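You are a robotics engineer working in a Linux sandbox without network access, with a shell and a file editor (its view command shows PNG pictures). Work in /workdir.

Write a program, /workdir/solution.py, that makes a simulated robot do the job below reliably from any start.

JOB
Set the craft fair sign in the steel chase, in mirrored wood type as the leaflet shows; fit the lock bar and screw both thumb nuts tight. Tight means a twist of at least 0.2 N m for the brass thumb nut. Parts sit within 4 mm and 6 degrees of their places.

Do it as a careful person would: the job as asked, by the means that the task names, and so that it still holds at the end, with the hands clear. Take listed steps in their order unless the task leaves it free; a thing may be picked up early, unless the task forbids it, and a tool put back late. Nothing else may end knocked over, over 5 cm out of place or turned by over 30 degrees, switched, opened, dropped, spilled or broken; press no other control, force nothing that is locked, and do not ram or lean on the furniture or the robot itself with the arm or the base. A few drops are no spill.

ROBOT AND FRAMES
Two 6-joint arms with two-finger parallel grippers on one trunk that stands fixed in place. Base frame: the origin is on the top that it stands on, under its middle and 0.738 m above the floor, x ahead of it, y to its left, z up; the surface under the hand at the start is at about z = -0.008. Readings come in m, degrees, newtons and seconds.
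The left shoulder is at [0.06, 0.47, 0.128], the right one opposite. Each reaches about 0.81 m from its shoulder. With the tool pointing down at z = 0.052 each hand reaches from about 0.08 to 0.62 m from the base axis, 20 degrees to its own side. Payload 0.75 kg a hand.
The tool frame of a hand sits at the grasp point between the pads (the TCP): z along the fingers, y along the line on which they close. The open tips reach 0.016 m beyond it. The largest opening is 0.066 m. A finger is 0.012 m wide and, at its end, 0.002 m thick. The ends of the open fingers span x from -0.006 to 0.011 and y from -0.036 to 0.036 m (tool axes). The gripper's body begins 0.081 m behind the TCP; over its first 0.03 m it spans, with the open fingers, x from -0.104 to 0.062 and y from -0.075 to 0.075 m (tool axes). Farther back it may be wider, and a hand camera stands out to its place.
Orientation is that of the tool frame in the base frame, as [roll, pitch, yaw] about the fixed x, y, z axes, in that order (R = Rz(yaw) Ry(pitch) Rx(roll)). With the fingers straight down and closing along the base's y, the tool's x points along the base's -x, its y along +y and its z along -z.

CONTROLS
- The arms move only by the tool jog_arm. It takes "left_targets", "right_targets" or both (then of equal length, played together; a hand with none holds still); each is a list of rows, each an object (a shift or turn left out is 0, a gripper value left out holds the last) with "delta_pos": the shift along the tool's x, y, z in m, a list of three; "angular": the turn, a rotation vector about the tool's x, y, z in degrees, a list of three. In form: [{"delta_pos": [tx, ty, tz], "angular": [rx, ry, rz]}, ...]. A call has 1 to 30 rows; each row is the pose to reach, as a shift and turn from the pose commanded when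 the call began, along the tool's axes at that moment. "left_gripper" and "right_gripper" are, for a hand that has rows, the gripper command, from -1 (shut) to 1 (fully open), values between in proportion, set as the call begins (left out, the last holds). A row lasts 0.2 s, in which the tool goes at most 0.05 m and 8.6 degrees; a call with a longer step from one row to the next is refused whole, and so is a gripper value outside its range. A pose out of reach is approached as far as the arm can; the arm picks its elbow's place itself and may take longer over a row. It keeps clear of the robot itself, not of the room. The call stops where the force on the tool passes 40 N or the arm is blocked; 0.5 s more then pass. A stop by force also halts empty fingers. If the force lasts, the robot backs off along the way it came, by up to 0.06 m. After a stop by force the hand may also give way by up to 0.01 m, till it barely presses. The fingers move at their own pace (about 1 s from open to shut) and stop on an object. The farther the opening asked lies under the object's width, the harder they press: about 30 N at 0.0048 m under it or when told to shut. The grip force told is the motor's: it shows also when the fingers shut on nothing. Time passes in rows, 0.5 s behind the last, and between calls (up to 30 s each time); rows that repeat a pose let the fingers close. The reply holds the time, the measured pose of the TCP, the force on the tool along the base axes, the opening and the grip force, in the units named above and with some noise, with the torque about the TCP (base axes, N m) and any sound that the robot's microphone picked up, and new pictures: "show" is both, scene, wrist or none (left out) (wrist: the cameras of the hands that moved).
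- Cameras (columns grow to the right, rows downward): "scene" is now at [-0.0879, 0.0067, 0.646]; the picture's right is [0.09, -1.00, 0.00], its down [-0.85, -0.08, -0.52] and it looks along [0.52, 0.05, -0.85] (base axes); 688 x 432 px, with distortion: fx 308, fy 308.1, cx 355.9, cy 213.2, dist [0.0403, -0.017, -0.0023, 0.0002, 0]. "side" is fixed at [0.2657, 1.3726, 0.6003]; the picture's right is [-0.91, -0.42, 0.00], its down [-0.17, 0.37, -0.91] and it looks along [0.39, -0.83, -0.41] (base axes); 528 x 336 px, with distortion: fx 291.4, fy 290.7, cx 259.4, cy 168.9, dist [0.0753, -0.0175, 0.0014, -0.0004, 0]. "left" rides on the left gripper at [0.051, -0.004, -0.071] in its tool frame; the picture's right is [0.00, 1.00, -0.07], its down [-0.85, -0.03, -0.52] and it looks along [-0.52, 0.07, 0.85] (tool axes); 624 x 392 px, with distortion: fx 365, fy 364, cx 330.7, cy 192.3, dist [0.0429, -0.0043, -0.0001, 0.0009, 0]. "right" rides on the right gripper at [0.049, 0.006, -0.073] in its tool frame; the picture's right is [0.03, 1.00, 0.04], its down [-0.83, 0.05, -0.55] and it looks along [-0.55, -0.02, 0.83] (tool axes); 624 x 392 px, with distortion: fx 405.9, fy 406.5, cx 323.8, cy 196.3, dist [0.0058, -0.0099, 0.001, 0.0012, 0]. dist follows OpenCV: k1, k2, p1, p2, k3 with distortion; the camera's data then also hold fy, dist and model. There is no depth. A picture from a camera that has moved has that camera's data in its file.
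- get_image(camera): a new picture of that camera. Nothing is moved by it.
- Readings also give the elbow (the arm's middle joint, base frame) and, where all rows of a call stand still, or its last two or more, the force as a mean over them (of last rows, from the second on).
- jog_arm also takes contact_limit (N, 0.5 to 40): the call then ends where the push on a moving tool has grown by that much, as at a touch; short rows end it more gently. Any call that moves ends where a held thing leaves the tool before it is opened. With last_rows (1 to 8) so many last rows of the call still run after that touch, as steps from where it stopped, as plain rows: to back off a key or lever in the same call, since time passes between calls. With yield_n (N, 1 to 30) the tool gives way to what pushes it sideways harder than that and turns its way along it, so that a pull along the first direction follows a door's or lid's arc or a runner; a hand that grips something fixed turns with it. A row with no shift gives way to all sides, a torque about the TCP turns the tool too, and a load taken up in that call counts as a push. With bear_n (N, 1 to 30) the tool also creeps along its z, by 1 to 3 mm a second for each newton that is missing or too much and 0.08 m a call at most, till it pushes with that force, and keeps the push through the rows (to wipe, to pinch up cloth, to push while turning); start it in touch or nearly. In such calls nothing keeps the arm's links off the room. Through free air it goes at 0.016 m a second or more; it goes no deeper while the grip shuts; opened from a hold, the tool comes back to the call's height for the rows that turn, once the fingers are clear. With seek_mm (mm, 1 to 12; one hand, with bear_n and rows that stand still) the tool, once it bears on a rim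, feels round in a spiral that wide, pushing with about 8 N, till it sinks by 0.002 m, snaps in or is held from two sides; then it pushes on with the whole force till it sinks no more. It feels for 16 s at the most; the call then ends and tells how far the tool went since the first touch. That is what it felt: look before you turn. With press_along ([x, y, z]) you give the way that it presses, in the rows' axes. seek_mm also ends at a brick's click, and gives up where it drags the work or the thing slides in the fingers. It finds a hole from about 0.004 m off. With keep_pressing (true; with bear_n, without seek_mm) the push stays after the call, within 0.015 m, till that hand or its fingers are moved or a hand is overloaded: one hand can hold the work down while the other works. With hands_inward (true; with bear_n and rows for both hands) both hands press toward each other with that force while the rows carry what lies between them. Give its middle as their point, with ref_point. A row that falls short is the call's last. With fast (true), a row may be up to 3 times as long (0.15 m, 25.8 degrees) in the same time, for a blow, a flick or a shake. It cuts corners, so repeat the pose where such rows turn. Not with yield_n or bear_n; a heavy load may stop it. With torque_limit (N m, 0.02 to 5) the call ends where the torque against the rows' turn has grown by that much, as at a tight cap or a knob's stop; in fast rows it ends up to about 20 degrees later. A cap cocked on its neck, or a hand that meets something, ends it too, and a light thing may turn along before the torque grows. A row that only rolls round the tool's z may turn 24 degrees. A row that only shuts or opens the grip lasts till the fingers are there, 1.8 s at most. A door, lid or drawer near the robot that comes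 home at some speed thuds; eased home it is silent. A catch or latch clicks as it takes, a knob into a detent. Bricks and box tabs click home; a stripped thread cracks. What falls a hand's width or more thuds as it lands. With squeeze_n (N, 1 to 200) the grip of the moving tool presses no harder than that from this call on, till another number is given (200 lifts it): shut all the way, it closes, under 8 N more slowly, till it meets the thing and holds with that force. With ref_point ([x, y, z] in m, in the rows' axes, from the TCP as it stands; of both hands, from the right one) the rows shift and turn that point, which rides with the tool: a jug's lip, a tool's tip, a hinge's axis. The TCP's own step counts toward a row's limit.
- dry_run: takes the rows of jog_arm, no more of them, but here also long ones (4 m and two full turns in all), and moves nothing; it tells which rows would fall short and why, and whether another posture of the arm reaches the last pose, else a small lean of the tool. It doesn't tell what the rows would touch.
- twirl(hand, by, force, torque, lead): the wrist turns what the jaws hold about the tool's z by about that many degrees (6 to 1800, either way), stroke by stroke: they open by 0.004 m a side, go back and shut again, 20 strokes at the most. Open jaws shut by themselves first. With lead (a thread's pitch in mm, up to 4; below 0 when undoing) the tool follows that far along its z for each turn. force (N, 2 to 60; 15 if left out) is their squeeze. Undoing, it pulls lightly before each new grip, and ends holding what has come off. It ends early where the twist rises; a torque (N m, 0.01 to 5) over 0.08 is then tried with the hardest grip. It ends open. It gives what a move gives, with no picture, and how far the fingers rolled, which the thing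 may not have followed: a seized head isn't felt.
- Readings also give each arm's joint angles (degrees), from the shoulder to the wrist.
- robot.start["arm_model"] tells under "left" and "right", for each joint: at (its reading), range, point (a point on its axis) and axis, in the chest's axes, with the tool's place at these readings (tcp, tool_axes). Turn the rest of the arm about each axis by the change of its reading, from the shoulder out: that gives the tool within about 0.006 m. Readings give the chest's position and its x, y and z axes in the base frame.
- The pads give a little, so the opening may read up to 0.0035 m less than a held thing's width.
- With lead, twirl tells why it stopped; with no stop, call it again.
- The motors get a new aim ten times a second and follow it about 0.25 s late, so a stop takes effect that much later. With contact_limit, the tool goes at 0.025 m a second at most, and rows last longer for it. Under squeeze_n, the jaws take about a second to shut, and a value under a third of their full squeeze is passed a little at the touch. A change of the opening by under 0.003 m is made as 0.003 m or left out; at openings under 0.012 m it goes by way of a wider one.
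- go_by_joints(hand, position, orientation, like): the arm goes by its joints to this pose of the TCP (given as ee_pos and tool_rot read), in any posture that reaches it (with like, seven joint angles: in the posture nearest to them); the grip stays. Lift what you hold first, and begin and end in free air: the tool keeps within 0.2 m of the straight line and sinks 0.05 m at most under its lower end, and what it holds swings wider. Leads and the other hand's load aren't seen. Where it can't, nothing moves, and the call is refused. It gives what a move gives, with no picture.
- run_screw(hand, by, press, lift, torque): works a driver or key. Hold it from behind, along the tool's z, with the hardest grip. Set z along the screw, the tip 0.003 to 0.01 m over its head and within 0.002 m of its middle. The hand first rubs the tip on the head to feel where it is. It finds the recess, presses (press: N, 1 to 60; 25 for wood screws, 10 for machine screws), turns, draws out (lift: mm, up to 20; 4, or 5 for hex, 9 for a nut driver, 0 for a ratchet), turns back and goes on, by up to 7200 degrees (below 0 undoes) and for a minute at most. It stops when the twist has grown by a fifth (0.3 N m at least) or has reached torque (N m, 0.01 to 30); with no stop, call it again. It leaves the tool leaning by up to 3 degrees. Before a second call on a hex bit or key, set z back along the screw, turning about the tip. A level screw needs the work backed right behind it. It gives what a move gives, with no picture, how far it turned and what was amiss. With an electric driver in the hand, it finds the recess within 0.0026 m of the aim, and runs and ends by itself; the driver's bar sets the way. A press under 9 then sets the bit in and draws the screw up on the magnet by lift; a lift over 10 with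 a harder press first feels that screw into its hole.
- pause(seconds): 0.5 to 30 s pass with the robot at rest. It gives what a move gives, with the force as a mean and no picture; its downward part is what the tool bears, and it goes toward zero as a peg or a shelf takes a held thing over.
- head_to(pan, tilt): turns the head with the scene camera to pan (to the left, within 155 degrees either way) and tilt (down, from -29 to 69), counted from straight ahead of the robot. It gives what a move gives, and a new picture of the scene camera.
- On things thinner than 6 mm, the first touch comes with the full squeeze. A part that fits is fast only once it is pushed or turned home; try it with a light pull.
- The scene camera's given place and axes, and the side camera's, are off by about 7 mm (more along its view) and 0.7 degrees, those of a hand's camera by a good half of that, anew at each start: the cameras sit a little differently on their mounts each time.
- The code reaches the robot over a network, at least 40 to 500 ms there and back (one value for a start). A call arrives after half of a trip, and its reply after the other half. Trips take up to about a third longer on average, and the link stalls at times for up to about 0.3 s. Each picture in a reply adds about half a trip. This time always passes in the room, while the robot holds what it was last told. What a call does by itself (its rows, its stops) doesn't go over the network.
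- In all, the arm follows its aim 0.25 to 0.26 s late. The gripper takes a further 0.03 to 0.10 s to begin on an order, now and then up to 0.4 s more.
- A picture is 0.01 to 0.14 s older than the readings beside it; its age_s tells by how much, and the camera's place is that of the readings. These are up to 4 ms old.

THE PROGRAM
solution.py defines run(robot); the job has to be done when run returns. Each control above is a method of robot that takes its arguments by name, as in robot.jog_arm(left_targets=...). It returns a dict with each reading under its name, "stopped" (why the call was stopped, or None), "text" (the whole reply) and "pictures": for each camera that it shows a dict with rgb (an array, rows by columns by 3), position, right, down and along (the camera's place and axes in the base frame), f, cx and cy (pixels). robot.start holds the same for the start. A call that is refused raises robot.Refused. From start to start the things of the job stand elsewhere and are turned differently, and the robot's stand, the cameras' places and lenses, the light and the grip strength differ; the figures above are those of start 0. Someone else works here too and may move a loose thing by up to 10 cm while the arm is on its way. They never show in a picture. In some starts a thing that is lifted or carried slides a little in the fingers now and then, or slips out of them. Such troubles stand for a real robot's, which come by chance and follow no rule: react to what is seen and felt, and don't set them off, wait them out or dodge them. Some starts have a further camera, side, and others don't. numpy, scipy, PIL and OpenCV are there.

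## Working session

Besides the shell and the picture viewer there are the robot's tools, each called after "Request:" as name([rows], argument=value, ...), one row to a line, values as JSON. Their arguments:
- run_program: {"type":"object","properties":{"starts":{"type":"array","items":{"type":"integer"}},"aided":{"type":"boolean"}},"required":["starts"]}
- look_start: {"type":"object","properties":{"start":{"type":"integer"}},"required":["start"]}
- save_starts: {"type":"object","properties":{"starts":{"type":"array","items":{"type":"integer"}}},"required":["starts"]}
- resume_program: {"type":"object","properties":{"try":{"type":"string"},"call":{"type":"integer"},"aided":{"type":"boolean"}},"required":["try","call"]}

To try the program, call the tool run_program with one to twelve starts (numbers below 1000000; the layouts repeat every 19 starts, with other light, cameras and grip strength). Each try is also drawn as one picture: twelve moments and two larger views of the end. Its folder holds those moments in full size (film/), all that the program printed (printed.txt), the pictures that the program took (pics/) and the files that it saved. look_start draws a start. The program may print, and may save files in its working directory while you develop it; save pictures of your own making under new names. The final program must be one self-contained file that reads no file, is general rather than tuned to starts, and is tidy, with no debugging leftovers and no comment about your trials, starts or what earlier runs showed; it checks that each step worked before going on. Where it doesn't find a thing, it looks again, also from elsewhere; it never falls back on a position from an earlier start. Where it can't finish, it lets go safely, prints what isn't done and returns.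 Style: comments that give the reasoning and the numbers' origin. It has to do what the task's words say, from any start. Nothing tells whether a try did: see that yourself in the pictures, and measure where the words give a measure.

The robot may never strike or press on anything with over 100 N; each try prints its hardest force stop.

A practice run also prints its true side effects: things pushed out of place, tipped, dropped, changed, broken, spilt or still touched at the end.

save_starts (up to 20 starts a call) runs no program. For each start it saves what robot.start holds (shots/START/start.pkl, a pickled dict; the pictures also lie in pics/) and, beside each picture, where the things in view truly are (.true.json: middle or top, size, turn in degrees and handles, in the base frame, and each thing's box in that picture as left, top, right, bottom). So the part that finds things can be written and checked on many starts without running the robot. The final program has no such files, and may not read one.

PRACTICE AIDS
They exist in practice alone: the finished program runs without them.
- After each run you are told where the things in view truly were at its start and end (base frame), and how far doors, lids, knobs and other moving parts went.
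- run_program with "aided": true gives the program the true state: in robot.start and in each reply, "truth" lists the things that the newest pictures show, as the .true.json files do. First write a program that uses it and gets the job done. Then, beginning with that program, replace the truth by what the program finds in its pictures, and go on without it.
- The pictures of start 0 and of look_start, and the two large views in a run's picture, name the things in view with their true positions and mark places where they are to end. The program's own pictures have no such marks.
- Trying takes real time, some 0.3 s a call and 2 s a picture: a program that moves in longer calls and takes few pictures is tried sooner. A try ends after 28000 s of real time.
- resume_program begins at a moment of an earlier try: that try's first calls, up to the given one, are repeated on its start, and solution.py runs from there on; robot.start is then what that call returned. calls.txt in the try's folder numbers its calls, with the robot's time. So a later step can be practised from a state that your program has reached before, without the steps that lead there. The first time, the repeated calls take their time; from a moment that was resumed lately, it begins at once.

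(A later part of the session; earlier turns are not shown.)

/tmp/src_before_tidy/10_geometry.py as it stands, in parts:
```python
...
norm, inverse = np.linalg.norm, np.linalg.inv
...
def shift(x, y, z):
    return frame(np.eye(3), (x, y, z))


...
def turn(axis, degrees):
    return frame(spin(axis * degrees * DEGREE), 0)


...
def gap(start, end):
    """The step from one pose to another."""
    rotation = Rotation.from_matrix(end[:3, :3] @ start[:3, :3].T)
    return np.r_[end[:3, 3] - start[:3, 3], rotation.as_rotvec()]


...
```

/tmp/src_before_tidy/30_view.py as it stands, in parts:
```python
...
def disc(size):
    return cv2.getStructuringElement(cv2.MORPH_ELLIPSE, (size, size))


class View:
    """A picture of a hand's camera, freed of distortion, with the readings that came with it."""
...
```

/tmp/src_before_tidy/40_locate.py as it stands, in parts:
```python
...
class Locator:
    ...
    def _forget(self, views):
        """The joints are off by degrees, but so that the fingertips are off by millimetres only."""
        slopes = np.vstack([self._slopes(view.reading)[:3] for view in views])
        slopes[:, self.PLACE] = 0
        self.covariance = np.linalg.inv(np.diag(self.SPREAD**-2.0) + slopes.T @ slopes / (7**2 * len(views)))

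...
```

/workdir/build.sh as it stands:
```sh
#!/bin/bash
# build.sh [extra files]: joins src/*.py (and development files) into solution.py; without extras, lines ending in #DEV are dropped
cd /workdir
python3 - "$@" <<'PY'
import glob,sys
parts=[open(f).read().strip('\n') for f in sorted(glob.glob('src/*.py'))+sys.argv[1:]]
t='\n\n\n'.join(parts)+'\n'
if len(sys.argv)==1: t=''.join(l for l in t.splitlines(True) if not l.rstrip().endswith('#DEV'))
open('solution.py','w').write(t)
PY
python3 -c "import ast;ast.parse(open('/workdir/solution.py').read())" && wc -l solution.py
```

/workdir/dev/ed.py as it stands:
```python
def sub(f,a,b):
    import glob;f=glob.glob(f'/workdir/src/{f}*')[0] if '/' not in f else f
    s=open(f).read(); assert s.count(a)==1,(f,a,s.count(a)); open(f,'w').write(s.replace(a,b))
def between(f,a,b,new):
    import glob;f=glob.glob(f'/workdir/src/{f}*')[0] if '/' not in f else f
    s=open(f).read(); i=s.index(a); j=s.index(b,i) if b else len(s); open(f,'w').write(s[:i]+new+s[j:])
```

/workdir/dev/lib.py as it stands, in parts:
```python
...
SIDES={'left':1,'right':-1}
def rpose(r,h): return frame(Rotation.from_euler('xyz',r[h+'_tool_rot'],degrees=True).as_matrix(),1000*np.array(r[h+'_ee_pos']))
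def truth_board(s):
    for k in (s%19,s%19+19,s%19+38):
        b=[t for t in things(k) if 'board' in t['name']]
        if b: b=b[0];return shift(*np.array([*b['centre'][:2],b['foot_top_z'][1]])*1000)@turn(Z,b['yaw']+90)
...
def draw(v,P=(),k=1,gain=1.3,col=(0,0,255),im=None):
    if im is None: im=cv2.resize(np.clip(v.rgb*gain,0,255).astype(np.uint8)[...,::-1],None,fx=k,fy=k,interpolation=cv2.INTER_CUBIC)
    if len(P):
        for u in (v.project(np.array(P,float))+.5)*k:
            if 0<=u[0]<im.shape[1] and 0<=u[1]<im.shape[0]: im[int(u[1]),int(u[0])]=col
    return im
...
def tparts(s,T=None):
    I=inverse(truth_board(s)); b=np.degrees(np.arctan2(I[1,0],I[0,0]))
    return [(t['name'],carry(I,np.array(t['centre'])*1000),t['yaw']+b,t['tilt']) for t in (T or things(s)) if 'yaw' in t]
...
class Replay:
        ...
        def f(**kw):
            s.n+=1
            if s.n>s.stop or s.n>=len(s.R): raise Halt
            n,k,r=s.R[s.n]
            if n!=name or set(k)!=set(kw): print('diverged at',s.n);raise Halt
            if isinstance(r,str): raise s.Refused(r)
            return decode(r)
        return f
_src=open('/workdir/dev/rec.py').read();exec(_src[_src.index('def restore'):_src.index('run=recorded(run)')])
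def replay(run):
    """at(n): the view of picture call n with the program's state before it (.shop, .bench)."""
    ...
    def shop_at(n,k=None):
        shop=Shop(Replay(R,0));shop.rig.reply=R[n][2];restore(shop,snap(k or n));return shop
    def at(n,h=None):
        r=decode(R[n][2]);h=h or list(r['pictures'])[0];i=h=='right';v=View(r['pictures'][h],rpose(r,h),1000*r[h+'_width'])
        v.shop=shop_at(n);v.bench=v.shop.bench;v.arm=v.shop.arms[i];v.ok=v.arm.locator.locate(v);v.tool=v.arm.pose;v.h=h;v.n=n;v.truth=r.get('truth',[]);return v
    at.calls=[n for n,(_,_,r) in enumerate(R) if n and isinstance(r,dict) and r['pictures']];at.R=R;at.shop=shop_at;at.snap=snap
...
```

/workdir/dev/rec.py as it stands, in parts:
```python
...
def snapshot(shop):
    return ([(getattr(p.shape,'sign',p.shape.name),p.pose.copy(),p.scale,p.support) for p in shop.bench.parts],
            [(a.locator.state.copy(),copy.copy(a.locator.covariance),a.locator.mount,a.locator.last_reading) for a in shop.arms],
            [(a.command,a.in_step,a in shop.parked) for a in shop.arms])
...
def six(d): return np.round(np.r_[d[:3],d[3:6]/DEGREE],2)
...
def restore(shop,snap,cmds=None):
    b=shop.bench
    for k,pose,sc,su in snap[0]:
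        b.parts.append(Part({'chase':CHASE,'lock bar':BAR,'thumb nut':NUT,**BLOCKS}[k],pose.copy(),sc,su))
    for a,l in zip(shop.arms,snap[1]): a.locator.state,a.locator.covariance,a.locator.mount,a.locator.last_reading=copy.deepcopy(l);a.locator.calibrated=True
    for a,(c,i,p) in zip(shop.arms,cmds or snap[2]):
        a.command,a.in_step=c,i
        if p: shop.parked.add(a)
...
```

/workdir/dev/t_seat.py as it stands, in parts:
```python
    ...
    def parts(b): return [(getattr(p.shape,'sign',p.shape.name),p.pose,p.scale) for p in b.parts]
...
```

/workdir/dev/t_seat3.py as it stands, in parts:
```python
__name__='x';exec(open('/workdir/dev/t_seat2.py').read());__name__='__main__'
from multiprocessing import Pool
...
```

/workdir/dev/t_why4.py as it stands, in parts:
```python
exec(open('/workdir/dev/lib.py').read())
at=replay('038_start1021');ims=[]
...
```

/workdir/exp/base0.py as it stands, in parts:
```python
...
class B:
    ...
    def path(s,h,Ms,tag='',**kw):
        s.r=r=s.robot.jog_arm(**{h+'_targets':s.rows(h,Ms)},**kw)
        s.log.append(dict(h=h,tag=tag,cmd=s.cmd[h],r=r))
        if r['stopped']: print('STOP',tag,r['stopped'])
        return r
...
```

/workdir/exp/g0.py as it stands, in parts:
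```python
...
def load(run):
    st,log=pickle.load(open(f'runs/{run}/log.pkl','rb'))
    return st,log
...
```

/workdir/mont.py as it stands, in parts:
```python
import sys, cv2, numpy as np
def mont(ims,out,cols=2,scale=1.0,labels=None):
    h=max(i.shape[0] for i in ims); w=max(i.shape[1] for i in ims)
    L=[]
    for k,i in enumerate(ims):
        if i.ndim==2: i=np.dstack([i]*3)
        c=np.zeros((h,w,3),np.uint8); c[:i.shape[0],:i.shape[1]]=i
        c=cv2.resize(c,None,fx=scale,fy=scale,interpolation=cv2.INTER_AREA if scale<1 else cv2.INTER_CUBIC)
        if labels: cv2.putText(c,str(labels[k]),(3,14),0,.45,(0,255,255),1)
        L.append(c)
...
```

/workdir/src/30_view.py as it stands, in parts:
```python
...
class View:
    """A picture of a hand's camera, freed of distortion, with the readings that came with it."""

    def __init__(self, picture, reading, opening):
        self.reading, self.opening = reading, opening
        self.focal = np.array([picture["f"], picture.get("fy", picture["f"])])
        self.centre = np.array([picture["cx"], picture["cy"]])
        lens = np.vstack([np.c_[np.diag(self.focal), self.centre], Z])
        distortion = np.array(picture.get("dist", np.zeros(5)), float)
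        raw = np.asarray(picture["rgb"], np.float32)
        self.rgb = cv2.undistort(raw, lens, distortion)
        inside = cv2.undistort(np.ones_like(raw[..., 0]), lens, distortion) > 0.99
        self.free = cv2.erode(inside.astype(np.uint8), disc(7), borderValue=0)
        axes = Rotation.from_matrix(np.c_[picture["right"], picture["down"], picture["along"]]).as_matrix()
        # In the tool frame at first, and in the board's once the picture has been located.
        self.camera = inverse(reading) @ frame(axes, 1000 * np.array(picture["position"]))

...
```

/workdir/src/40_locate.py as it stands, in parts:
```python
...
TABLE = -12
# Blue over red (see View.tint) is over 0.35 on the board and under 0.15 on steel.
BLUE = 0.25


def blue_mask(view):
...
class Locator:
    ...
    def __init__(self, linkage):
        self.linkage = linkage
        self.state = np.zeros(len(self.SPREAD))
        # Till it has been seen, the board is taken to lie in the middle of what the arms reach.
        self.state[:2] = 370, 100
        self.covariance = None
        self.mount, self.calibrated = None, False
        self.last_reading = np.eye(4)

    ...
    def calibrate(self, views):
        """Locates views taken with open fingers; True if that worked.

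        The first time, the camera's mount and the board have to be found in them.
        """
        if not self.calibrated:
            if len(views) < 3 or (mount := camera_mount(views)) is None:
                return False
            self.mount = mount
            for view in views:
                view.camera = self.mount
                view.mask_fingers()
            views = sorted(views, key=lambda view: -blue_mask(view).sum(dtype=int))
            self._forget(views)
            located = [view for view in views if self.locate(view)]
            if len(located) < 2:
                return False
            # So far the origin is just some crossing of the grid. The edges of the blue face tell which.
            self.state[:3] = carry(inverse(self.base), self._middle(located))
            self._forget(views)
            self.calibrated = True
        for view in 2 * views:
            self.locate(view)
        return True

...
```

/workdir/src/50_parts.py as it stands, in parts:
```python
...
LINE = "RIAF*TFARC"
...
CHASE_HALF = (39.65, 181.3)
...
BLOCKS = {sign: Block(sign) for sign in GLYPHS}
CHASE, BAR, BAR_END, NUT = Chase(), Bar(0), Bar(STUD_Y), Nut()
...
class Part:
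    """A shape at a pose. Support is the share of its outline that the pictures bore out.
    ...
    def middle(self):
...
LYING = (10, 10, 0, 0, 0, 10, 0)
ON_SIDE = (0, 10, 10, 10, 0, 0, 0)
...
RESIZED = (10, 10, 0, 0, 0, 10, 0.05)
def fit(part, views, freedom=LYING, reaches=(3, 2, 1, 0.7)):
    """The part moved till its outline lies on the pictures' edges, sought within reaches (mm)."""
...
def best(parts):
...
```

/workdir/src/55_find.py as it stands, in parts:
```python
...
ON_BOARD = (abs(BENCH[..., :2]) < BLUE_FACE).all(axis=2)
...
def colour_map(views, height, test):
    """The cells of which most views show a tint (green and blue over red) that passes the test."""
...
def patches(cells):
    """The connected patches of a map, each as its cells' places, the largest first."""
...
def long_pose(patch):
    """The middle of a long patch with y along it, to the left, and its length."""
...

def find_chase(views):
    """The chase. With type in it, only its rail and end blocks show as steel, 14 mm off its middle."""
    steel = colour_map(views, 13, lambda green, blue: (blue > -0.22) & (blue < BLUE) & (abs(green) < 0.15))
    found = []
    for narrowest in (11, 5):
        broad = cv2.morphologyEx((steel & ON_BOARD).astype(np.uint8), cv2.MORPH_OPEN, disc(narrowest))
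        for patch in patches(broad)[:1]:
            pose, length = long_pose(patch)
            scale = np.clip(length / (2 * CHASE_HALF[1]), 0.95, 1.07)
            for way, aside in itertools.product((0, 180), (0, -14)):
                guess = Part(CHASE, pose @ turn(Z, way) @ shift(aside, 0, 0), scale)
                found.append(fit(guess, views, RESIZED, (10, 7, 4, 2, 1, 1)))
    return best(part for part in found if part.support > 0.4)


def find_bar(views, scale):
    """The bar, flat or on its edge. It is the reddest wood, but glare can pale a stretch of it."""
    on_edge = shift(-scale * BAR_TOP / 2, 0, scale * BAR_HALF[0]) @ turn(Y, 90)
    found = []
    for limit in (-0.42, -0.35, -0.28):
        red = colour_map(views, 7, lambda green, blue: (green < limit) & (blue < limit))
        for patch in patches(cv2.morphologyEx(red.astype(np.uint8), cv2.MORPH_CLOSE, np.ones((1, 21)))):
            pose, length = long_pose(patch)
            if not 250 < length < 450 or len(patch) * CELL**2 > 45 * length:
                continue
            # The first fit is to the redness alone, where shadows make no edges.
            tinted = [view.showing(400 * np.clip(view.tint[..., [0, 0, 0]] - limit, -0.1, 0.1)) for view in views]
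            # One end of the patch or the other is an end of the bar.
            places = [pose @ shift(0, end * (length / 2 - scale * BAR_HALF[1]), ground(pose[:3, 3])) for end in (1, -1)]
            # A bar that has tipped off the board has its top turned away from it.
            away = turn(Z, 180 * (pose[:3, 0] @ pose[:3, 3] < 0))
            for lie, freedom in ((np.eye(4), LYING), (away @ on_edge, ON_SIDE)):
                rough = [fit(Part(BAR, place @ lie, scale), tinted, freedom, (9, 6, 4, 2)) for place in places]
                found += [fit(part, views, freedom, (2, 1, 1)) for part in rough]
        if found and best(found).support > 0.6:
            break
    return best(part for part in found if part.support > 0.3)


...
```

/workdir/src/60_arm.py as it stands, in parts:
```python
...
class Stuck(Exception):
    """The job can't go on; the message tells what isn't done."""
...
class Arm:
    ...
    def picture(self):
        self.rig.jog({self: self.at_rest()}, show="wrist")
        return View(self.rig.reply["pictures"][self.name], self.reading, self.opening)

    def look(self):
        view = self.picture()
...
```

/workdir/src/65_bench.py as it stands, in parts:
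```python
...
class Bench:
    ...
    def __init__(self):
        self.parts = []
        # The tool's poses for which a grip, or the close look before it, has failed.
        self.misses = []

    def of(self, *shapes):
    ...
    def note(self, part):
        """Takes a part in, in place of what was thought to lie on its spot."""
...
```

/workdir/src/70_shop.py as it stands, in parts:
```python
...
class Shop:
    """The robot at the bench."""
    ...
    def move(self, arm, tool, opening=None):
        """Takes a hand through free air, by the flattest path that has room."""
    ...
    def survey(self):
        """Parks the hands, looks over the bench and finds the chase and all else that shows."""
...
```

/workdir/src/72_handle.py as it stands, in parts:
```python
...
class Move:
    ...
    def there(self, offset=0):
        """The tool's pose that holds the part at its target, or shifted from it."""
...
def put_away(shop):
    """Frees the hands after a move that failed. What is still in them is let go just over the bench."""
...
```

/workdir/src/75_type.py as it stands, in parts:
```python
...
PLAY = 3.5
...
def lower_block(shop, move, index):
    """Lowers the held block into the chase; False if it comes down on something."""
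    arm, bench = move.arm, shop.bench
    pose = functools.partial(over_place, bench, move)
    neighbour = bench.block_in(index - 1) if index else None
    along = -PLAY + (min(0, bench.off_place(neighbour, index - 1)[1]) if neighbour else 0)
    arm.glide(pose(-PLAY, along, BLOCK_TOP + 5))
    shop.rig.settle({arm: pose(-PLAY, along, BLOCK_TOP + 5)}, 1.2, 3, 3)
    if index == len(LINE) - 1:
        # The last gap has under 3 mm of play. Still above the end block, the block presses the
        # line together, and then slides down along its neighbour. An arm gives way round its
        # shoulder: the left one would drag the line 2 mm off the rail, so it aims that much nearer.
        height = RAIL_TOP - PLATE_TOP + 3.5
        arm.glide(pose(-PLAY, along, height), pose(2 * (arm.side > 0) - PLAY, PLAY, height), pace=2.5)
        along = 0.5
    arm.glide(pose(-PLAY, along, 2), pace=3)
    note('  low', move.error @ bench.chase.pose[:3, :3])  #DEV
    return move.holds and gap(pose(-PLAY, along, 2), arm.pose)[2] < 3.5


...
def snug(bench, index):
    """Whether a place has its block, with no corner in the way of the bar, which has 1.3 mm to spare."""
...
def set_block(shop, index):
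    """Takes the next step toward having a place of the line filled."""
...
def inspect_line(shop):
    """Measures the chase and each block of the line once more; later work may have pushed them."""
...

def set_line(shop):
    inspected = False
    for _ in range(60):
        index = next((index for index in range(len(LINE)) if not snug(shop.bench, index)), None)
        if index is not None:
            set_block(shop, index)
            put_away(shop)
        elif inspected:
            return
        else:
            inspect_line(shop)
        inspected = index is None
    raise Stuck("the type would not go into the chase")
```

View /workdir/v/m.png

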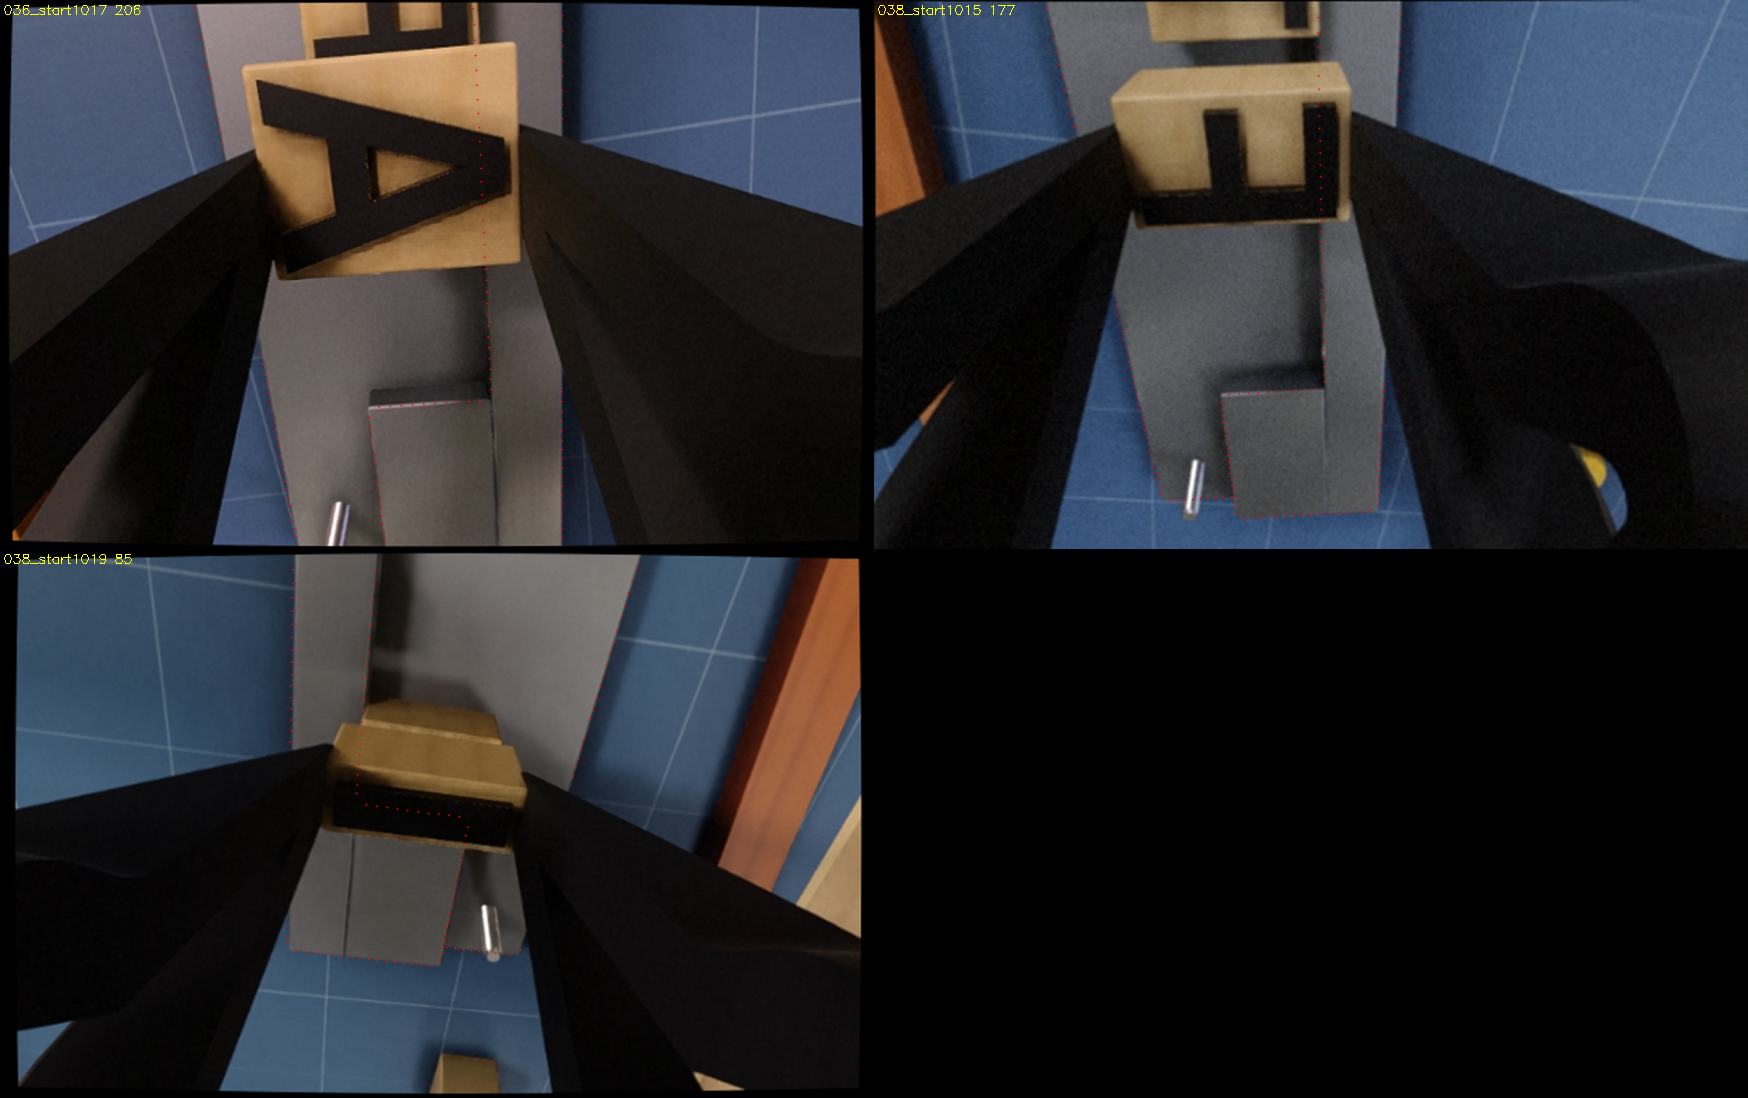

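```bash
cd /workdir && cp -r src /tmp/src_039 && python3 - <<'E'
exec(open('dev/ed.py').read())
sub('30','''    """A picture of a hand's camera, freed of distortion, with the readings that came with it."""

    def __init__(self, picture, reading, opening):''','''    """A picture of a hand's camera, freed of distortion and colour cast, with the readings that came with it."""

    def __init__(self, picture, reading, opening, balance):''')
sub('30','''        self.rgb = cv2.undistort(raw, lens, distortion)''','''        self.rgb = cv2.undistort(raw, lens, distortion) * balance''')
sub('40','''# Blue over red (see View.tint) is over 0.35 on the board and under 0.15 on steel.
BLUE = 0.25

''','''# The board's tint (see View.tint) in the mean of many cameras. Steel has none, and BLUE parts the two.
BOARD_TINT = (0.34, 0.62)
BLUE = 0.25


def colour_balance(views):
    """The factors for red, green and blue that undo a camera's colour cast.

    The board is the bluest thing in the views and takes up a quarter of them or more. Its own
    colour varies too, so only 0.7 of the difference is put down to the camera.
    """
    colours = np.log(np.vstack([cv2.blur(view.rgb, (5, 5))[::6, ::6].reshape(-1, 3) for view in views]) + 4)
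    tints = colours[:, 1:] - colours[:, :1]
    low, high = np.percentile(tints.sum(axis=1), (85, 95))
    board = tints[(tints.sum(axis=1) >= low) & (tints.sum(axis=1) <= high)].mean(axis=0)
    return np.exp(np.r_[0, 0.7 * (BOARD_TINT - board)]).astype(np.float32)

''')
sub('40','''        self.mount, self.calibrated = None, False
''','''        self.mount, self.balance, self.calibrated = None, 1, False
''')
sub('40','''        The first time, the camera's mount and the board have to be found in them.''','''        The first time, the camera's mount and colour cast and the board have to be found in them.''')
sub('40','''            self.mount = mount
            for view in views:
                view.camera = self.mount
''','''            self.mount, balance = mount, colour_balance(views)
            for view in views:
                view.camera, view.rgb = mount, view.rgb * balance
''')
sub('40','''            self._forget(views)
            self.calibrated = True''','''            self._forget(views)
            self.balance, self.calibrated = balance, True
            note('balance', balance)  #DEV''')
sub('60','''self.reading, self.opening)

    def look''','''self.reading, self.opening, self.locator.balance)

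    def look''')
between('55','def find_chase(views):','def find_bar(','''def find_chase(views):
    """The chase. With type in it, only its rail and end blocks show as steel, 14 mm off its middle."""
    steel = colour_map(views, 13, lambda green, blue: (abs(blue) < BLUE) & (abs(green) < 0.15))
    found = []
    for narrowest in (11, 5):
        broad = cv2.morphologyEx((steel & ON_BOARD).astype(np.uint8), cv2.MORPH_OPEN, disc(narrowest))
        for patch in patches(broad)[:1]:
            pose, length = long_pose(patch)
            scale = np.clip(length / (2 * CHASE_HALF[1]), 0.95, 1.07)
            for way, aside in itertools.product((0, 180), (0, -14)):
                guess = Part(CHASE, pose @ turn(Z, way) @ shift(aside, 0, 0), scale)
                found.append(fit(guess, views, RESIZED, (10, 7, 4, 2, 1, 1)))
    if not (chase := best(found)):
        return None
    # Its long sides fit just as well where its ends don't, so places along its length are tried too.
    slid = (replace(chase, pose=chase.pose @ shift(0, along, 0)) for along in range(-60, 61, 10))
    chase = best(fit(guess, views, RESIZED, (7, 4, 2, 1, 1)) for guess in slid)
    return chase if chase.support > 0.4 else None


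''')
between('75','def set_line(shop):',None,'') if False else None
s=open('src/75_type.py').read()
s=s[:s.index('def set_line(shop):')]+'''def set_line(shop):
    """Fills the places in turn and looks the line over. A block that lies face down takes some five steps."""
    inspected, steps = False, []
    while True:
        index = next((index for index in range(len(LINE)) if not snug(shop.bench, index)), None)
        if index is not None:
            steps.append(index)
            if steps.count(index) > 12:
                raise Stuck(f"the {BLOCKS[LINE[index]].name} would not go into its place")
            set_block(shop, index)
            put_away(shop)
        elif inspected:
            return
        else:
            inspect_line(shop)
        inspected = index is None
'''
open('src/75_type.py','w').write(s)
sub('75','''    return move.holds and gap(pose(-PLAY, along, 2), arm.pose)[2] < 3.5
''','''    if gap(pose(-PLAY, along, 2), arm.pose)[2] > 3.5:
        bench.misses.append(move.there())
        return False
    return move.holds
''')
E
cat dev/ed.py; grep -n "def find_bar" -B3 -A3 src/55*; grep -n "View(" dev/*.py | cut -c1-120
```

```text
def sub(f,a,b):
    import glob;f=glob.glob(f'/workdir/src/{f}*')[0] if '/' not in f else f
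    s=open(f).read(); assert s.count(a)==1,(f,a,s.count(a)); open(f,'w').write(s.replace(a,b))
def between(f,a,b,new):
    import glob;f=glob.glob(f'/workdir/src/{f}*')[0] if '/' not in f else f
    s=open(f).read(); i=s.index(a); j=s.index(b,i) if b else len(s); open(f,'w').write(s[:i]+new+s[j:])
63-    return chase if chase.support > 0.4 else None
64-
65-
66:def find_bar(views, scale):
67-    """The bar, flat or on its edge. It is the reddest wood, but glare can pale a stretch of it."""
68-    on_edge = shift(-scale * BAR_TOP / 2, 0, scale * BAR_HALF[0]) @ turn(Y, 90)
69-    found = []
dev/lib.py:19:                v=View(l['r']['pictures'][h],rpose(l['r'],h),1000*l['r'][h+'_width']);v.tag=l['tag'];v.h=h
dev/lib.py:77:        r=decode(R[n][2]);h=h or list(r['pictures'])[0];i=h=='right';v=View(r['pictures'][h],rpose(r,h),10
dev/t_find.py:5:        V=[View(decode(r)['pictures'][h],rpose(r,h),1000*r[h+'_width']) for _,_,r in R[1:] if isinstance
dev/t_glyph.py:6:        V=[View(l['r']['pictures'][h],rpose(l['r'],h),1000*l['r'][h+'_width']) for l in log if l['h']==
dev/t_nuts.py:7:            r=decode(at.R[n][2]);h=list(r['pictures'])[0];v=View(r['pictures'][h],rpose(r,h),1000*r[h+'_
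dev/t_plan.py:8:    for a in shop.arms: a.locator.state[:4]=*B[:3,3],np.arctan2(B[1,0],B[0,0]);a.locator.mount=View(Rb.s
```

```bash
cd /workdir && python3 - <<'E'
exec(open('dev/ed.py').read())
sub('40','''    low, high = np.percentile(tints.sum(axis=1), (85, 95))
    board = tints[(tints.sum(axis=1) >= low) & (tints.sum(axis=1) <= high)].mean(axis=0)
    return np.exp(np.r_[0, 0.7 * (BOARD_TINT - board)]).astype(np.float32)
''','''    board = tints[np.argsort(tints.sum(axis=1))[int(0.85 * len(tints)):int(0.95 * len(tints))]].mean(axis=0)
    balance = np.exp(np.r_[0, 0.7 * (BOARD_TINT - board)])
    return np.float32(balance / balance.mean())
''')
sub('65','''        # The tool's poses for which a grip, or the close look before it, has failed.''','''        # The tool's poses for which a close look, a grip or a way down has failed.''')
sub('/workdir/dev/lib.py',"1000*l['r'][h+'_width'])","1000*l['r'][h+'_width'],1)")
sub('/workdir/dev/lib.py',"v=View(r['pictures'][h],rpose(r,h),1000*r[h+'_width'])\n        v.shop=shop_at(n);","sh=shop_at(n);v=View(r['pictures'][h],rpose(r,h),1000*r[h+'_width'],sh.arms[i].locator.balance)\n        v.shop=sh;")
sub('/workdir/dev/rec.py',"a.locator.mount,a.locator.last_reading) for a","a.locator.mount,a.locator.last_reading,a.locator.balance) for a")
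sub('/workdir/dev/rec.py',"a.locator.mount,a.locator.last_reading=copy.deepcopy(l)","a.locator.mount,a.locator.last_reading,a.locator.balance=copy.deepcopy((*l,1)[:5])")
E
cat > dev/t_survey.py <<'E'
exec(open('/workdir/dev/lib.py').read())
from multiprocessing import Pool
NOTES=False
def job(run):
    at=replay(run)
    end=[int(l.split()[0]) for l in open(f'/workdir/runs/{run}/notes.txt') if ' survey ' in l][0]
    old=at.shop(end+1).bench
    shop=Shop(Replay(at.R,end)); t=time.process_time()
    try: shop.survey()
    except Halt: print(run,'halt')
    b=shop.bench
    if not b.of(CHASE): return run+' none'
    s=f'{run} {time.process_time()-t:.0f}s {shop.arms[0].locator.balance} {shop.arms[1].locator.balance} chase {six(gap(old.chase.pose,b.chase.pose))[[0,1,5]]} {b.scale-old.scale:.4f} {b.chase.support:.2f} n {len(old.parts)} {len(b.parts)}'
    d=[min([norm(p.middle-q.middle) for q in old.of(p.shape)],default=99) for p in b.parts]
    return s+' worst %.1f'%max(d)+' '+b.parts[int(np.argmax(d))].shape.name
if __name__=='__main__':
    runs=[os.path.basename(d) for p in sys.argv[1:] for d in sorted(glob.glob(f'/workdir/runs/{p}'))]
    for s in Pool(2).imap(job,runs): print(s,flush=True)
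E
OMP_NUM_THREADS=1 timeout 570 python3 dev/t_survey.py '039_*' '036_*'
```

```text
039_start38000 26s [0.98 0.98 1.04] [0.89 1.07 1.04] chase [ -0.42 -11.35  -0.  ] 0.0017 0.92 n 14 14 worst 11.4 chase
039_start38001 24s [0.98 0.99 1.04] [0.96 1.03 1.02] chase [ 0. -0. -0.] -0.0000 0.91 n 14 14 worst 0.0 letter A
039_start38002 24s [1.04 1.   0.96] [1.04 0.98 0.99] chase [-0. -0.  0.] 0.0000 0.89 n 14 14 worst 0.0 letter R
039_start38003 19s [0.98 0.99 1.03] [1.02 0.98 0.99] chase [ 0. -0. -0.] 0.0000 0.92 n 14 14 worst 0.0 letter F
039_start38004 18s [1.   1.04 0.95] [0.98 1.01 1.01] chase [-0.  0. -0.] 0.0000 0.93 n 14 14 worst 0.0 letter T
039_start38005 19s [1.02 0.97 1.01] [1.   1.02 0.98] chase [ 0.  0. -0.] 0.0000 0.82 n 14 14 worst 0.0 thumb nut
039_start38006 49s [0.99 1.03 0.99] [1.   1.03 0.96] chase [-0. -0.  0.] -0.0000 0.91 n 14 14 worst 0.0 letter T
039_start38007 22s [1.02 1.   0.98] [0.97 1.03 1.  ] chase [-0.    0.01 -0.  ] -0.0000 0.91 n 14 14 worst 0.0 letter F
039_start38010 18s [1.06 1.01 0.94] [1.01 0.97 1.02] chase [-0.  0.  0.] 0.0000 0.89 n 14 14 worst 14.5 lock bar
039_start38012 25s [1.02 0.98 1.  ] [1.04 0.95 1.01] chase [-0. -0.  0.] 0.0000 0.88 n 14 14 worst 0.0 letter R
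039_start38015 47s [1.03 0.98 1.  ] [1.01 0.99 1.  ] chase [-0. -0. -0.] 0.0000 0.90 n 14 14 worst 0.0 letter I
039_start38016 22s [1. 1. 1.] [0.93 1.01 1.06] chase [-0.  0. -0.] 0.0000 0.94 n 14 14 worst 0.0 thumb nut
036_start1001 24s [0.98 1.03 0.99] [1.04 1.   0.95] chase [ 0. -0. -0.] 0.0000 0.88 n 15 14 worst 0.0 thumb nut
036_start1007 25s [1.01 1.03 0.96] [1.   1.02 0.98] chase [ 0. -0.  0.] 0.0000 0.89 n 16 14 worst 0.0 letter R
036_start1012 18s [0.99 0.99 1.01] [1.02 0.99 0.99] chase [ 0. -0. -0.] -0.0000 0.85 n 14 14 worst 0.0 chase
036_start1017 17s [1.   1.01 0.99] [0.96 1.04 1.  ] chase [-0.  0.  0.] -0.0000 0.90 n 14 14 worst 15.0 lock bar
```

```bash
cd /workdir && cat > dev/t_bar.py <<'E'
exec(open('/workdir/dev/lib.py').read())
from multiprocessing import Pool
NOTES=False
def job(f):
    V,pose,scale=pickle.load(open(f,'rb'))
    s=int(f[:-4].split('start')[1])
    true=[t for t in tparts(s%19) if 'bar' in t[0]] or [t for t in tparts(s%19+19) if 'bar' in t[0]]
    out=f[14:-4]
    for bal in (0,1):
        if bal:
            for h in SIDES:
                W=[v for v in V if v.h==h]; b=colour_balance(W)
                for v in W: v.rgb=v.rgb*b; v.__dict__.pop('tint',None)
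        t=time.process_time();bar=find_bar(V,scale)
        out+=f'  {bar and true and (bar.middle-true[0][1])} {bar and bar.support:.2f} {time.process_time()-t:.1f}s'
    return out
if __name__=='__main__':
    for s in Pool(2).imap(job,sorted(glob.glob('/workdir/v/sv_*.pkl'))): print(s,flush=True)
E
OMP_NUM_THREADS=1 timeout 570 python3 dev/t_bar.py
```

```text
036_start1001  [ 0.14  1.03 -0.14] 0.70 1.5s  [ 0.14  1.03 -0.14] 0.70 1.6s
036_start1007  [-0.47  0.05  0.58] 0.82 1.2s  [-0.47  0.05  0.58] 0.82 1.1s
036_start1012  [ 0.39  1.15 -0.1 ] 0.77 1.2s  [ 0.39  1.15 -0.1 ] 0.78 1.3s
036_start1017  [  2.   -14.63  -0.04] 0.41 1.6s  [ 0.57  0.09 -0.04] 0.86 0.9s
038_start1013  [ 0.19 -0.73 -0.33] 0.91 1.3s  [ 0.19 -0.73 -0.33] 0.91 1.3s
038_start1014  [0.16 0.73 0.74] 0.81 1.1s  [0.16 0.73 0.74] 0.81 1.1s
038_start1015  [ 0.26  0.23 -0.08] 0.81 1.4s  [ 0.26  0.23 -0.08] 0.81 1.3s
038_start1016  [-0.06  0.51  0.62] 0.76 1.4s  [-0.05  0.5   0.62] 0.77 1.1s
038_start1018  [-0.67  0.93 -0.27] 0.88 1.4s  [-0.67  0.93 -0.27] 0.88 1.4s
038_start1019  [0.31 0.46 0.64] 0.82 1.2s  [0.31 0.46 0.64] 0.82 1.2s
038_start1020  [ 0.08  1.03 -0.14] 0.70 1.4s  [ 0.09  1.03 -0.14] 0.70 1.4s
038_start1021  [-0.16 -1.15 -0.17] 0.86 1.3s  [-0.16 -1.15 -0.17] 0.86 1.4s
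038_start1022  [ 0.21 -0.42  0.69] 0.83 1.2s  [ 0.21 -0.41  0.69] 0.83 1.2s
038_start1023  [-0.08  0.64  0.52] 0.73 1.4s  [-0.08  0.64  0.52] 0.74 1.7s
038_start1024  [ 0.15 -0.47 -0.07] 0.85 1.3s  [ 0.15 -0.47 -0.07] 0.85 1.2s
038_start1025  [ 0.64 -1.55 -0.05] 0.84 1.2s  [ 0.64 -1.55 -0.05] 0.84 1.3s
039_start38000  [-0.58  0.36  0.58] 0.72 1.6s  [-0.59  0.36  0.58] 0.72 1.0smultiprocessing.pool.RemoteTraceback: 
"""
Traceback (most recent call last):
ValueError: not enough values to unpack (expected 2, got 0)

During handling of the above exception, another exception occurred:

Traceback (most recent call last):
  File "/workdir/dev/t_bar.py", line 7, in job
    true=[t for t in tparts(s%19) if 'bar' in t[0]] or [t for t in tparts(s%19+19) if 'bar' in t[0]]
                     ~~~~~~^^^^^^
  File "<string>", line 44, in tparts
numpy.linalg.LinAlgError: 0-dimensional array given. Array must be at least two-dimensional
"""

The above exception was the direct cause of the following exception:

Traceback (most recent call last):
  File "/workdir/dev/t_bar.py", line 18, in <module>
    for s in Pool(2).imap(job,sorted(glob.glob('/workdir/v/sv_*.pkl'))): print(s,flush=True)
             ~~~~~~~~~~~~^^^^^^^^^^^^^^^^^^^^^^^^^^^^^^^^^^^^^^^^^^^^^^
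numpy.linalg.LinAlgError: 0-dimensional array given. Array must be at least two-dimensional
```

```bash
cd /workdir && python3 - <<'E'
exec(open('dev/ed.py').read())
between('55','    if not (chase := best(found)):','def find_bar(','''    return slid(best(found), views, RESIZED, 0.4)


''')
sub('55','''def find_chase(views):''','''def slid(part, views, freedom, least):
    """A long part refitted from places along it, as its sides fit even where its ends don't.

    Gives None if it doesn't come to the least support.
    """
    guesses = [replace(part, pose=part.pose @ shift(0, along, 0)) for along in range(-60, 61, 10) if part]
    found = [fit(guess, views, freedom, (5, 3, 2, 1, 1)) for guess in guesses]
    return best(other for other in filter(None, [part, *found]) if other.support > least)


def find_chase(views):''')
sub('55','''    return best(part for part in found if part.support > 0.3)''','''    bar = best(found)
    return slid(bar, views, ON_SIDE if bar and bar.lean > 45 else LYING, 0.3)''')
sub('/workdir/dev/t_bar.py',"true=[t for t in tparts(s%19) if 'bar' in t[0]] or [t for t in tparts(s%19+19) if 'bar' in t[0]]","true=truth_board(s) is not None and [t for t in tparts(s%19) if 'bar' in t[0]] or [(0,0)]")
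E
OMP_NUM_THREADS=1 timeout 570 python3 dev/t_bar.py
```

```text
036_start1001  [ 0.14  1.03 -0.14] 0.70 2.7s  [ 0.14  1.03 -0.14] 0.70 2.8s
036_start1007  [-0.47  0.05  0.58] 0.82 2.0s  [-0.47  0.05  0.58] 0.82 2.1s
036_start1012  [ 0.39  1.15 -0.1 ] 0.77 2.3s  [ 0.39  1.15 -0.1 ] 0.78 2.2s
036_start1017  [ 0.56  4.07 -0.04] 0.83 2.4s  [ 0.57  0.09 -0.04] 0.86 1.6s
038_start1013  [ 0.19 -0.73 -0.33] 0.91 2.2s  [ 0.19 -0.73 -0.33] 0.91 2.3s
038_start1014  [0.16 0.73 0.74] 0.81 2.1s  [0.16 0.73 0.74] 0.81 2.0s
038_start1015  [ 0.26  0.23 -0.08] 0.81 2.5s  [ 0.26  0.23 -0.08] 0.81 2.4s
038_start1016  [-0.06  0.51  0.62] 0.76 2.4s  [-0.05  0.5   0.62] 0.77 2.2s
038_start1018  [-0.67  0.93 -0.27] 0.88 2.5s  [-0.67  0.93 -0.27] 0.88 2.5s
038_start1019  [0.31 0.46 0.64] 0.82 2.2s  [0.31 0.46 0.64] 0.82 2.1s
038_start1020  [ 0.08  1.03 -0.14] 0.70 2.4s  [ 0.09  1.03 -0.14] 0.70 2.4s
038_start1021  [-0.16 -1.15 -0.17] 0.86 2.4s  [-0.16 -1.15 -0.17] 0.86 2.5s
038_start1022  [ 0.21 -0.42  0.69] 0.83 2.2s  [ 0.21 -0.41  0.69] 0.83 2.2s
038_start1023  [-0.08  0.64  0.52] 0.73 2.6s  [-0.08  0.65  0.52] 0.74 2.8s
038_start1024  [ 0.15 -0.47 -0.07] 0.85 2.1s  [ 0.15 -0.47 -0.07] 0.85 2.1s
038_start1025  [ 0.64 -1.55 -0.05] 0.84 2.3s  [ 0.64 -1.55 -0.05] 0.84 2.3s
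039_start38000  [-0.58  0.36  0.58] 0.72 2.7s  [-0.59  0.36  0.58] 0.72 2.1s
039_start38001  [-140.76    6.96    5.52] 0.74 2.1s  [-140.76    6.96    5.52] 0.74 2.1s
039_start38002  [-0.44 -0.06 -0.31] 0.81 2.4s  [-0.45 -0.06 -0.31] 0.81 2.3s
039_start38003  [ 0.04 -0.9  -0.34] 0.85 1.9s  [ 0.04 -0.9  -0.34] 0.85 1.9s
039_start38004  [ 0.31 -0.55  0.67] 0.82 2.1s  [ 0.31 -0.55  0.67] 0.82 2.1s
039_start38005  [ 0.33  1.14 -0.1 ] 0.81 2.4s  [ 0.33  1.14 -0.1 ] 0.81 2.4s
039_start38006  [ 0.17 -0.66 -0.33] 0.87 2.2s  [ 0.17 -0.65 -0.33] 0.87 2.2s
039_start38007  [0.27 0.66 0.74] 0.86 2.1s  [0.27 0.66 0.74] 0.86 2.0s
039_start38010  [ 0.54  0.02 -0.03] 0.82 1.7s  [ 0.54  0.02 -0.03] 0.82 1.6s
039_start38012  [0.3  0.64 0.64] 0.87 2.3s  [0.3  0.65 0.64] 0.87 2.3s
039_start38015  [ 0.2  -0.2   0.69] 0.84 2.5s  [ 0.2  -0.2   0.69] 0.84 2.4s
039_start38016  [-0.04  0.59  0.52] 0.85 2.4s  [-0.04  0.59  0.52] 0.85 2.4s
```

```bash
cd /workdir && ./build.sh dev/rec.py && ls runs/039_start38001/film | tail -3 && cat > /tmp/a.py <<'E'
exec(open('/workdir/dev/lib.py').read())
ims=[];L=[]
for run in ('039_start38001','039_start38002'):
    at=replay(run)
    for n in at.calls[-3:]:
        v=at(n); ims.append(draw(v,k=1));L.append(run+' '+str(n))
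mont(ims,'/workdir/v/m.png',3,1,L)
E
python3 /tmp/a.py
```

```text
2720 solution.py
09_1182s.png
10_1460s.png
11_1631s.png
```

View /workdir/v/m.png

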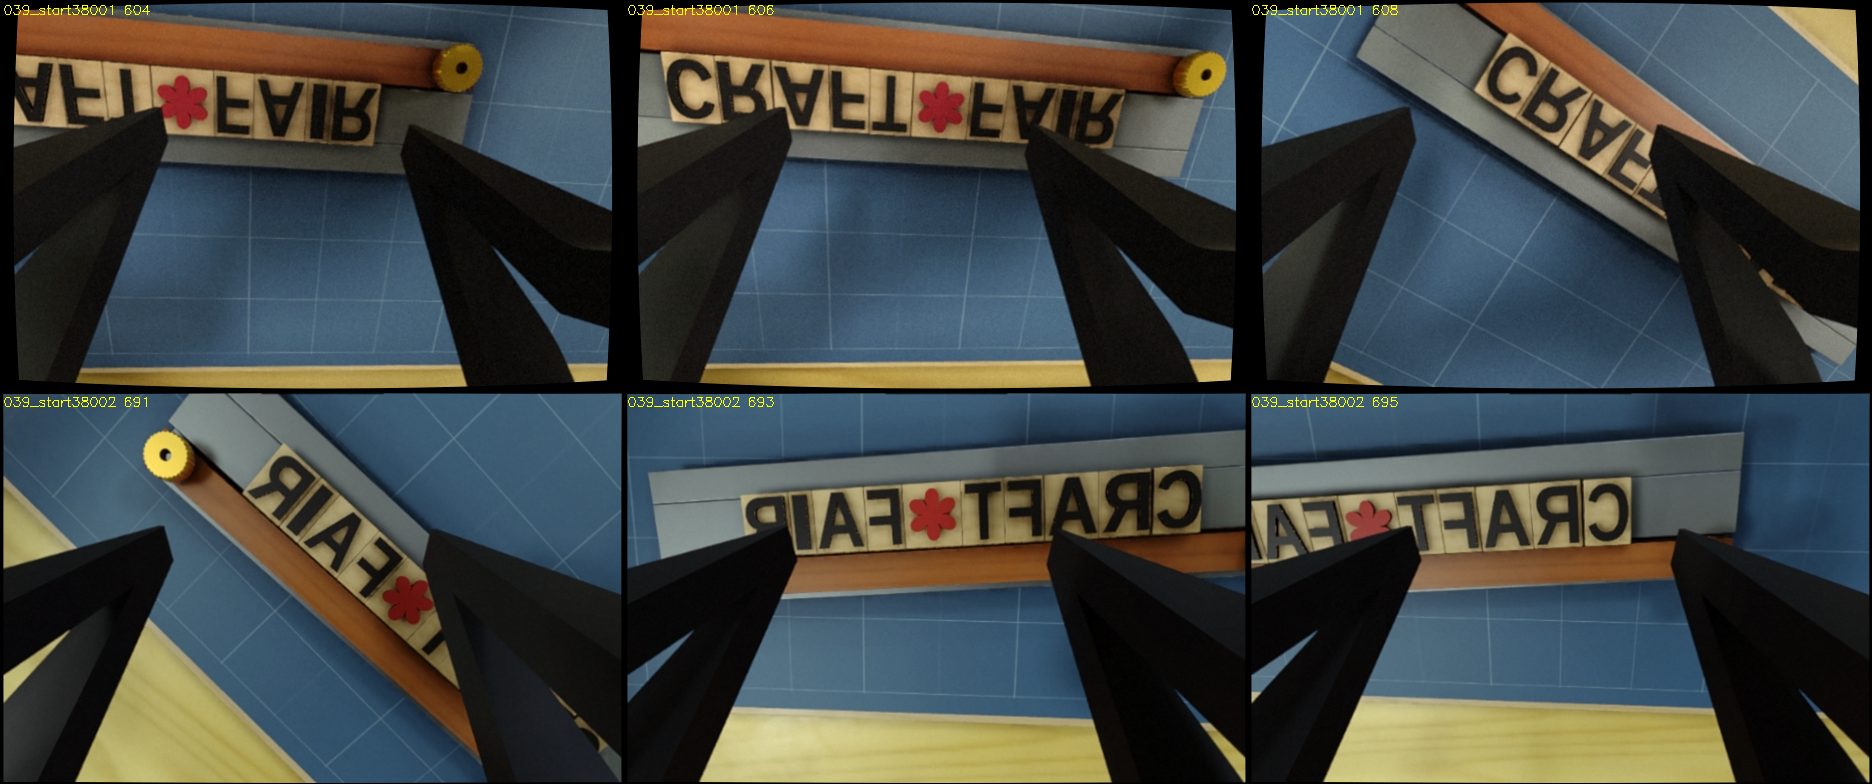

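```bash
cd /workdir && python3 - <<'E'
import cv2,numpy as np
ims=[]
for r in ('38001','38002'):
    im=cv2.imread(f'runs/039_start{r}/film.png'); print(im.shape)
    h=im.shape[0]; ims.append(im[int(h*0.58):])
cv2.imwrite('v/m.png',np.vstack(ims))
E
```

```text
(1000, 1280, 3)
(1000, 1280, 3)
```

View /workdir/v/m.png

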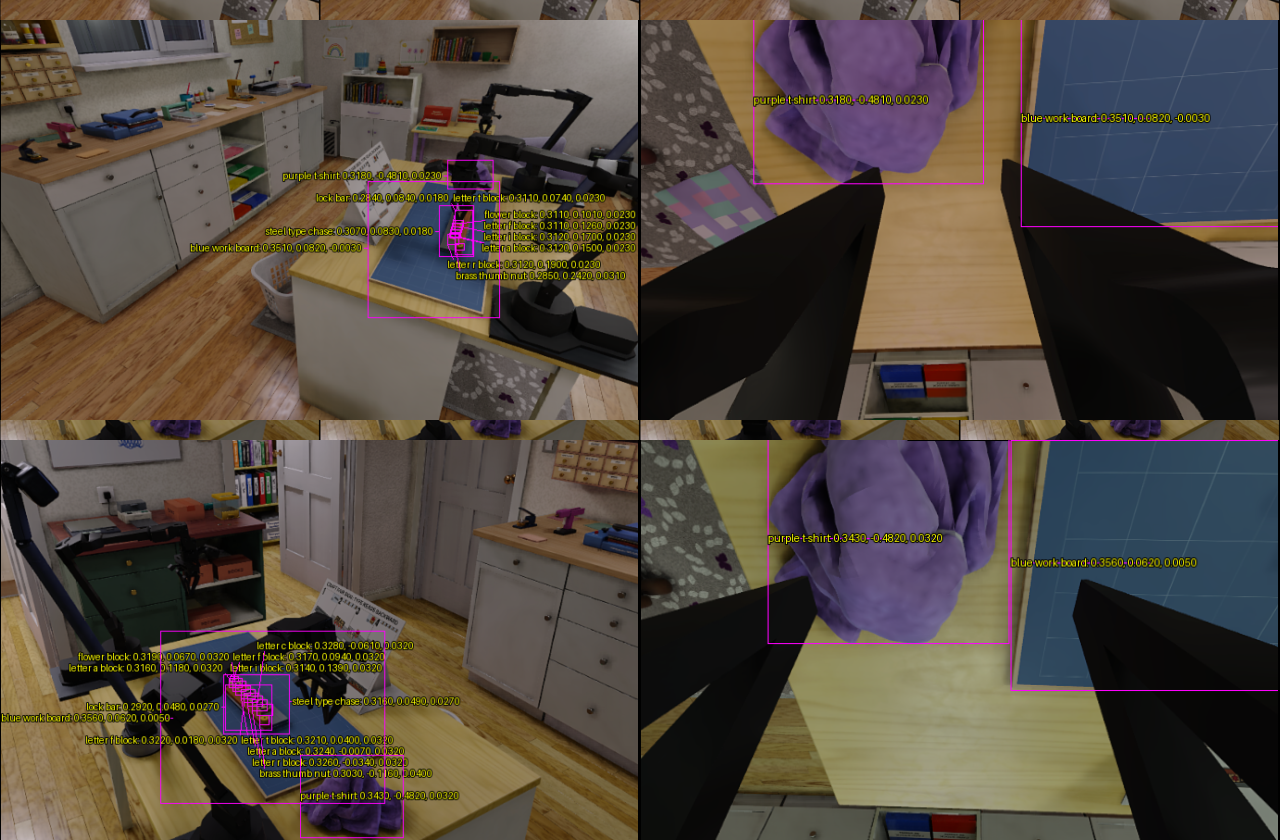

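```bash
cd /workdir; cat > /tmp/a.py <<'E'
exec(open('/workdir/dev/lib.py').read())
at=replay('039_start38001')
ims=[draw(at(n)) for n in at.calls[-5:-3]]
mont(ims,'/workdir/v/m.png',2,1,[str(n) for n in at.calls[-5:-3]])
E
python3 /tmp/a.py; grep " nut \[" runs/039_start38001/notes.txt | tail -2
```

```text
561   nut [-0.19  0.12] 0.73 0.42 []
585   nut [-0.28  0.19] 0.81 0.56 []
```

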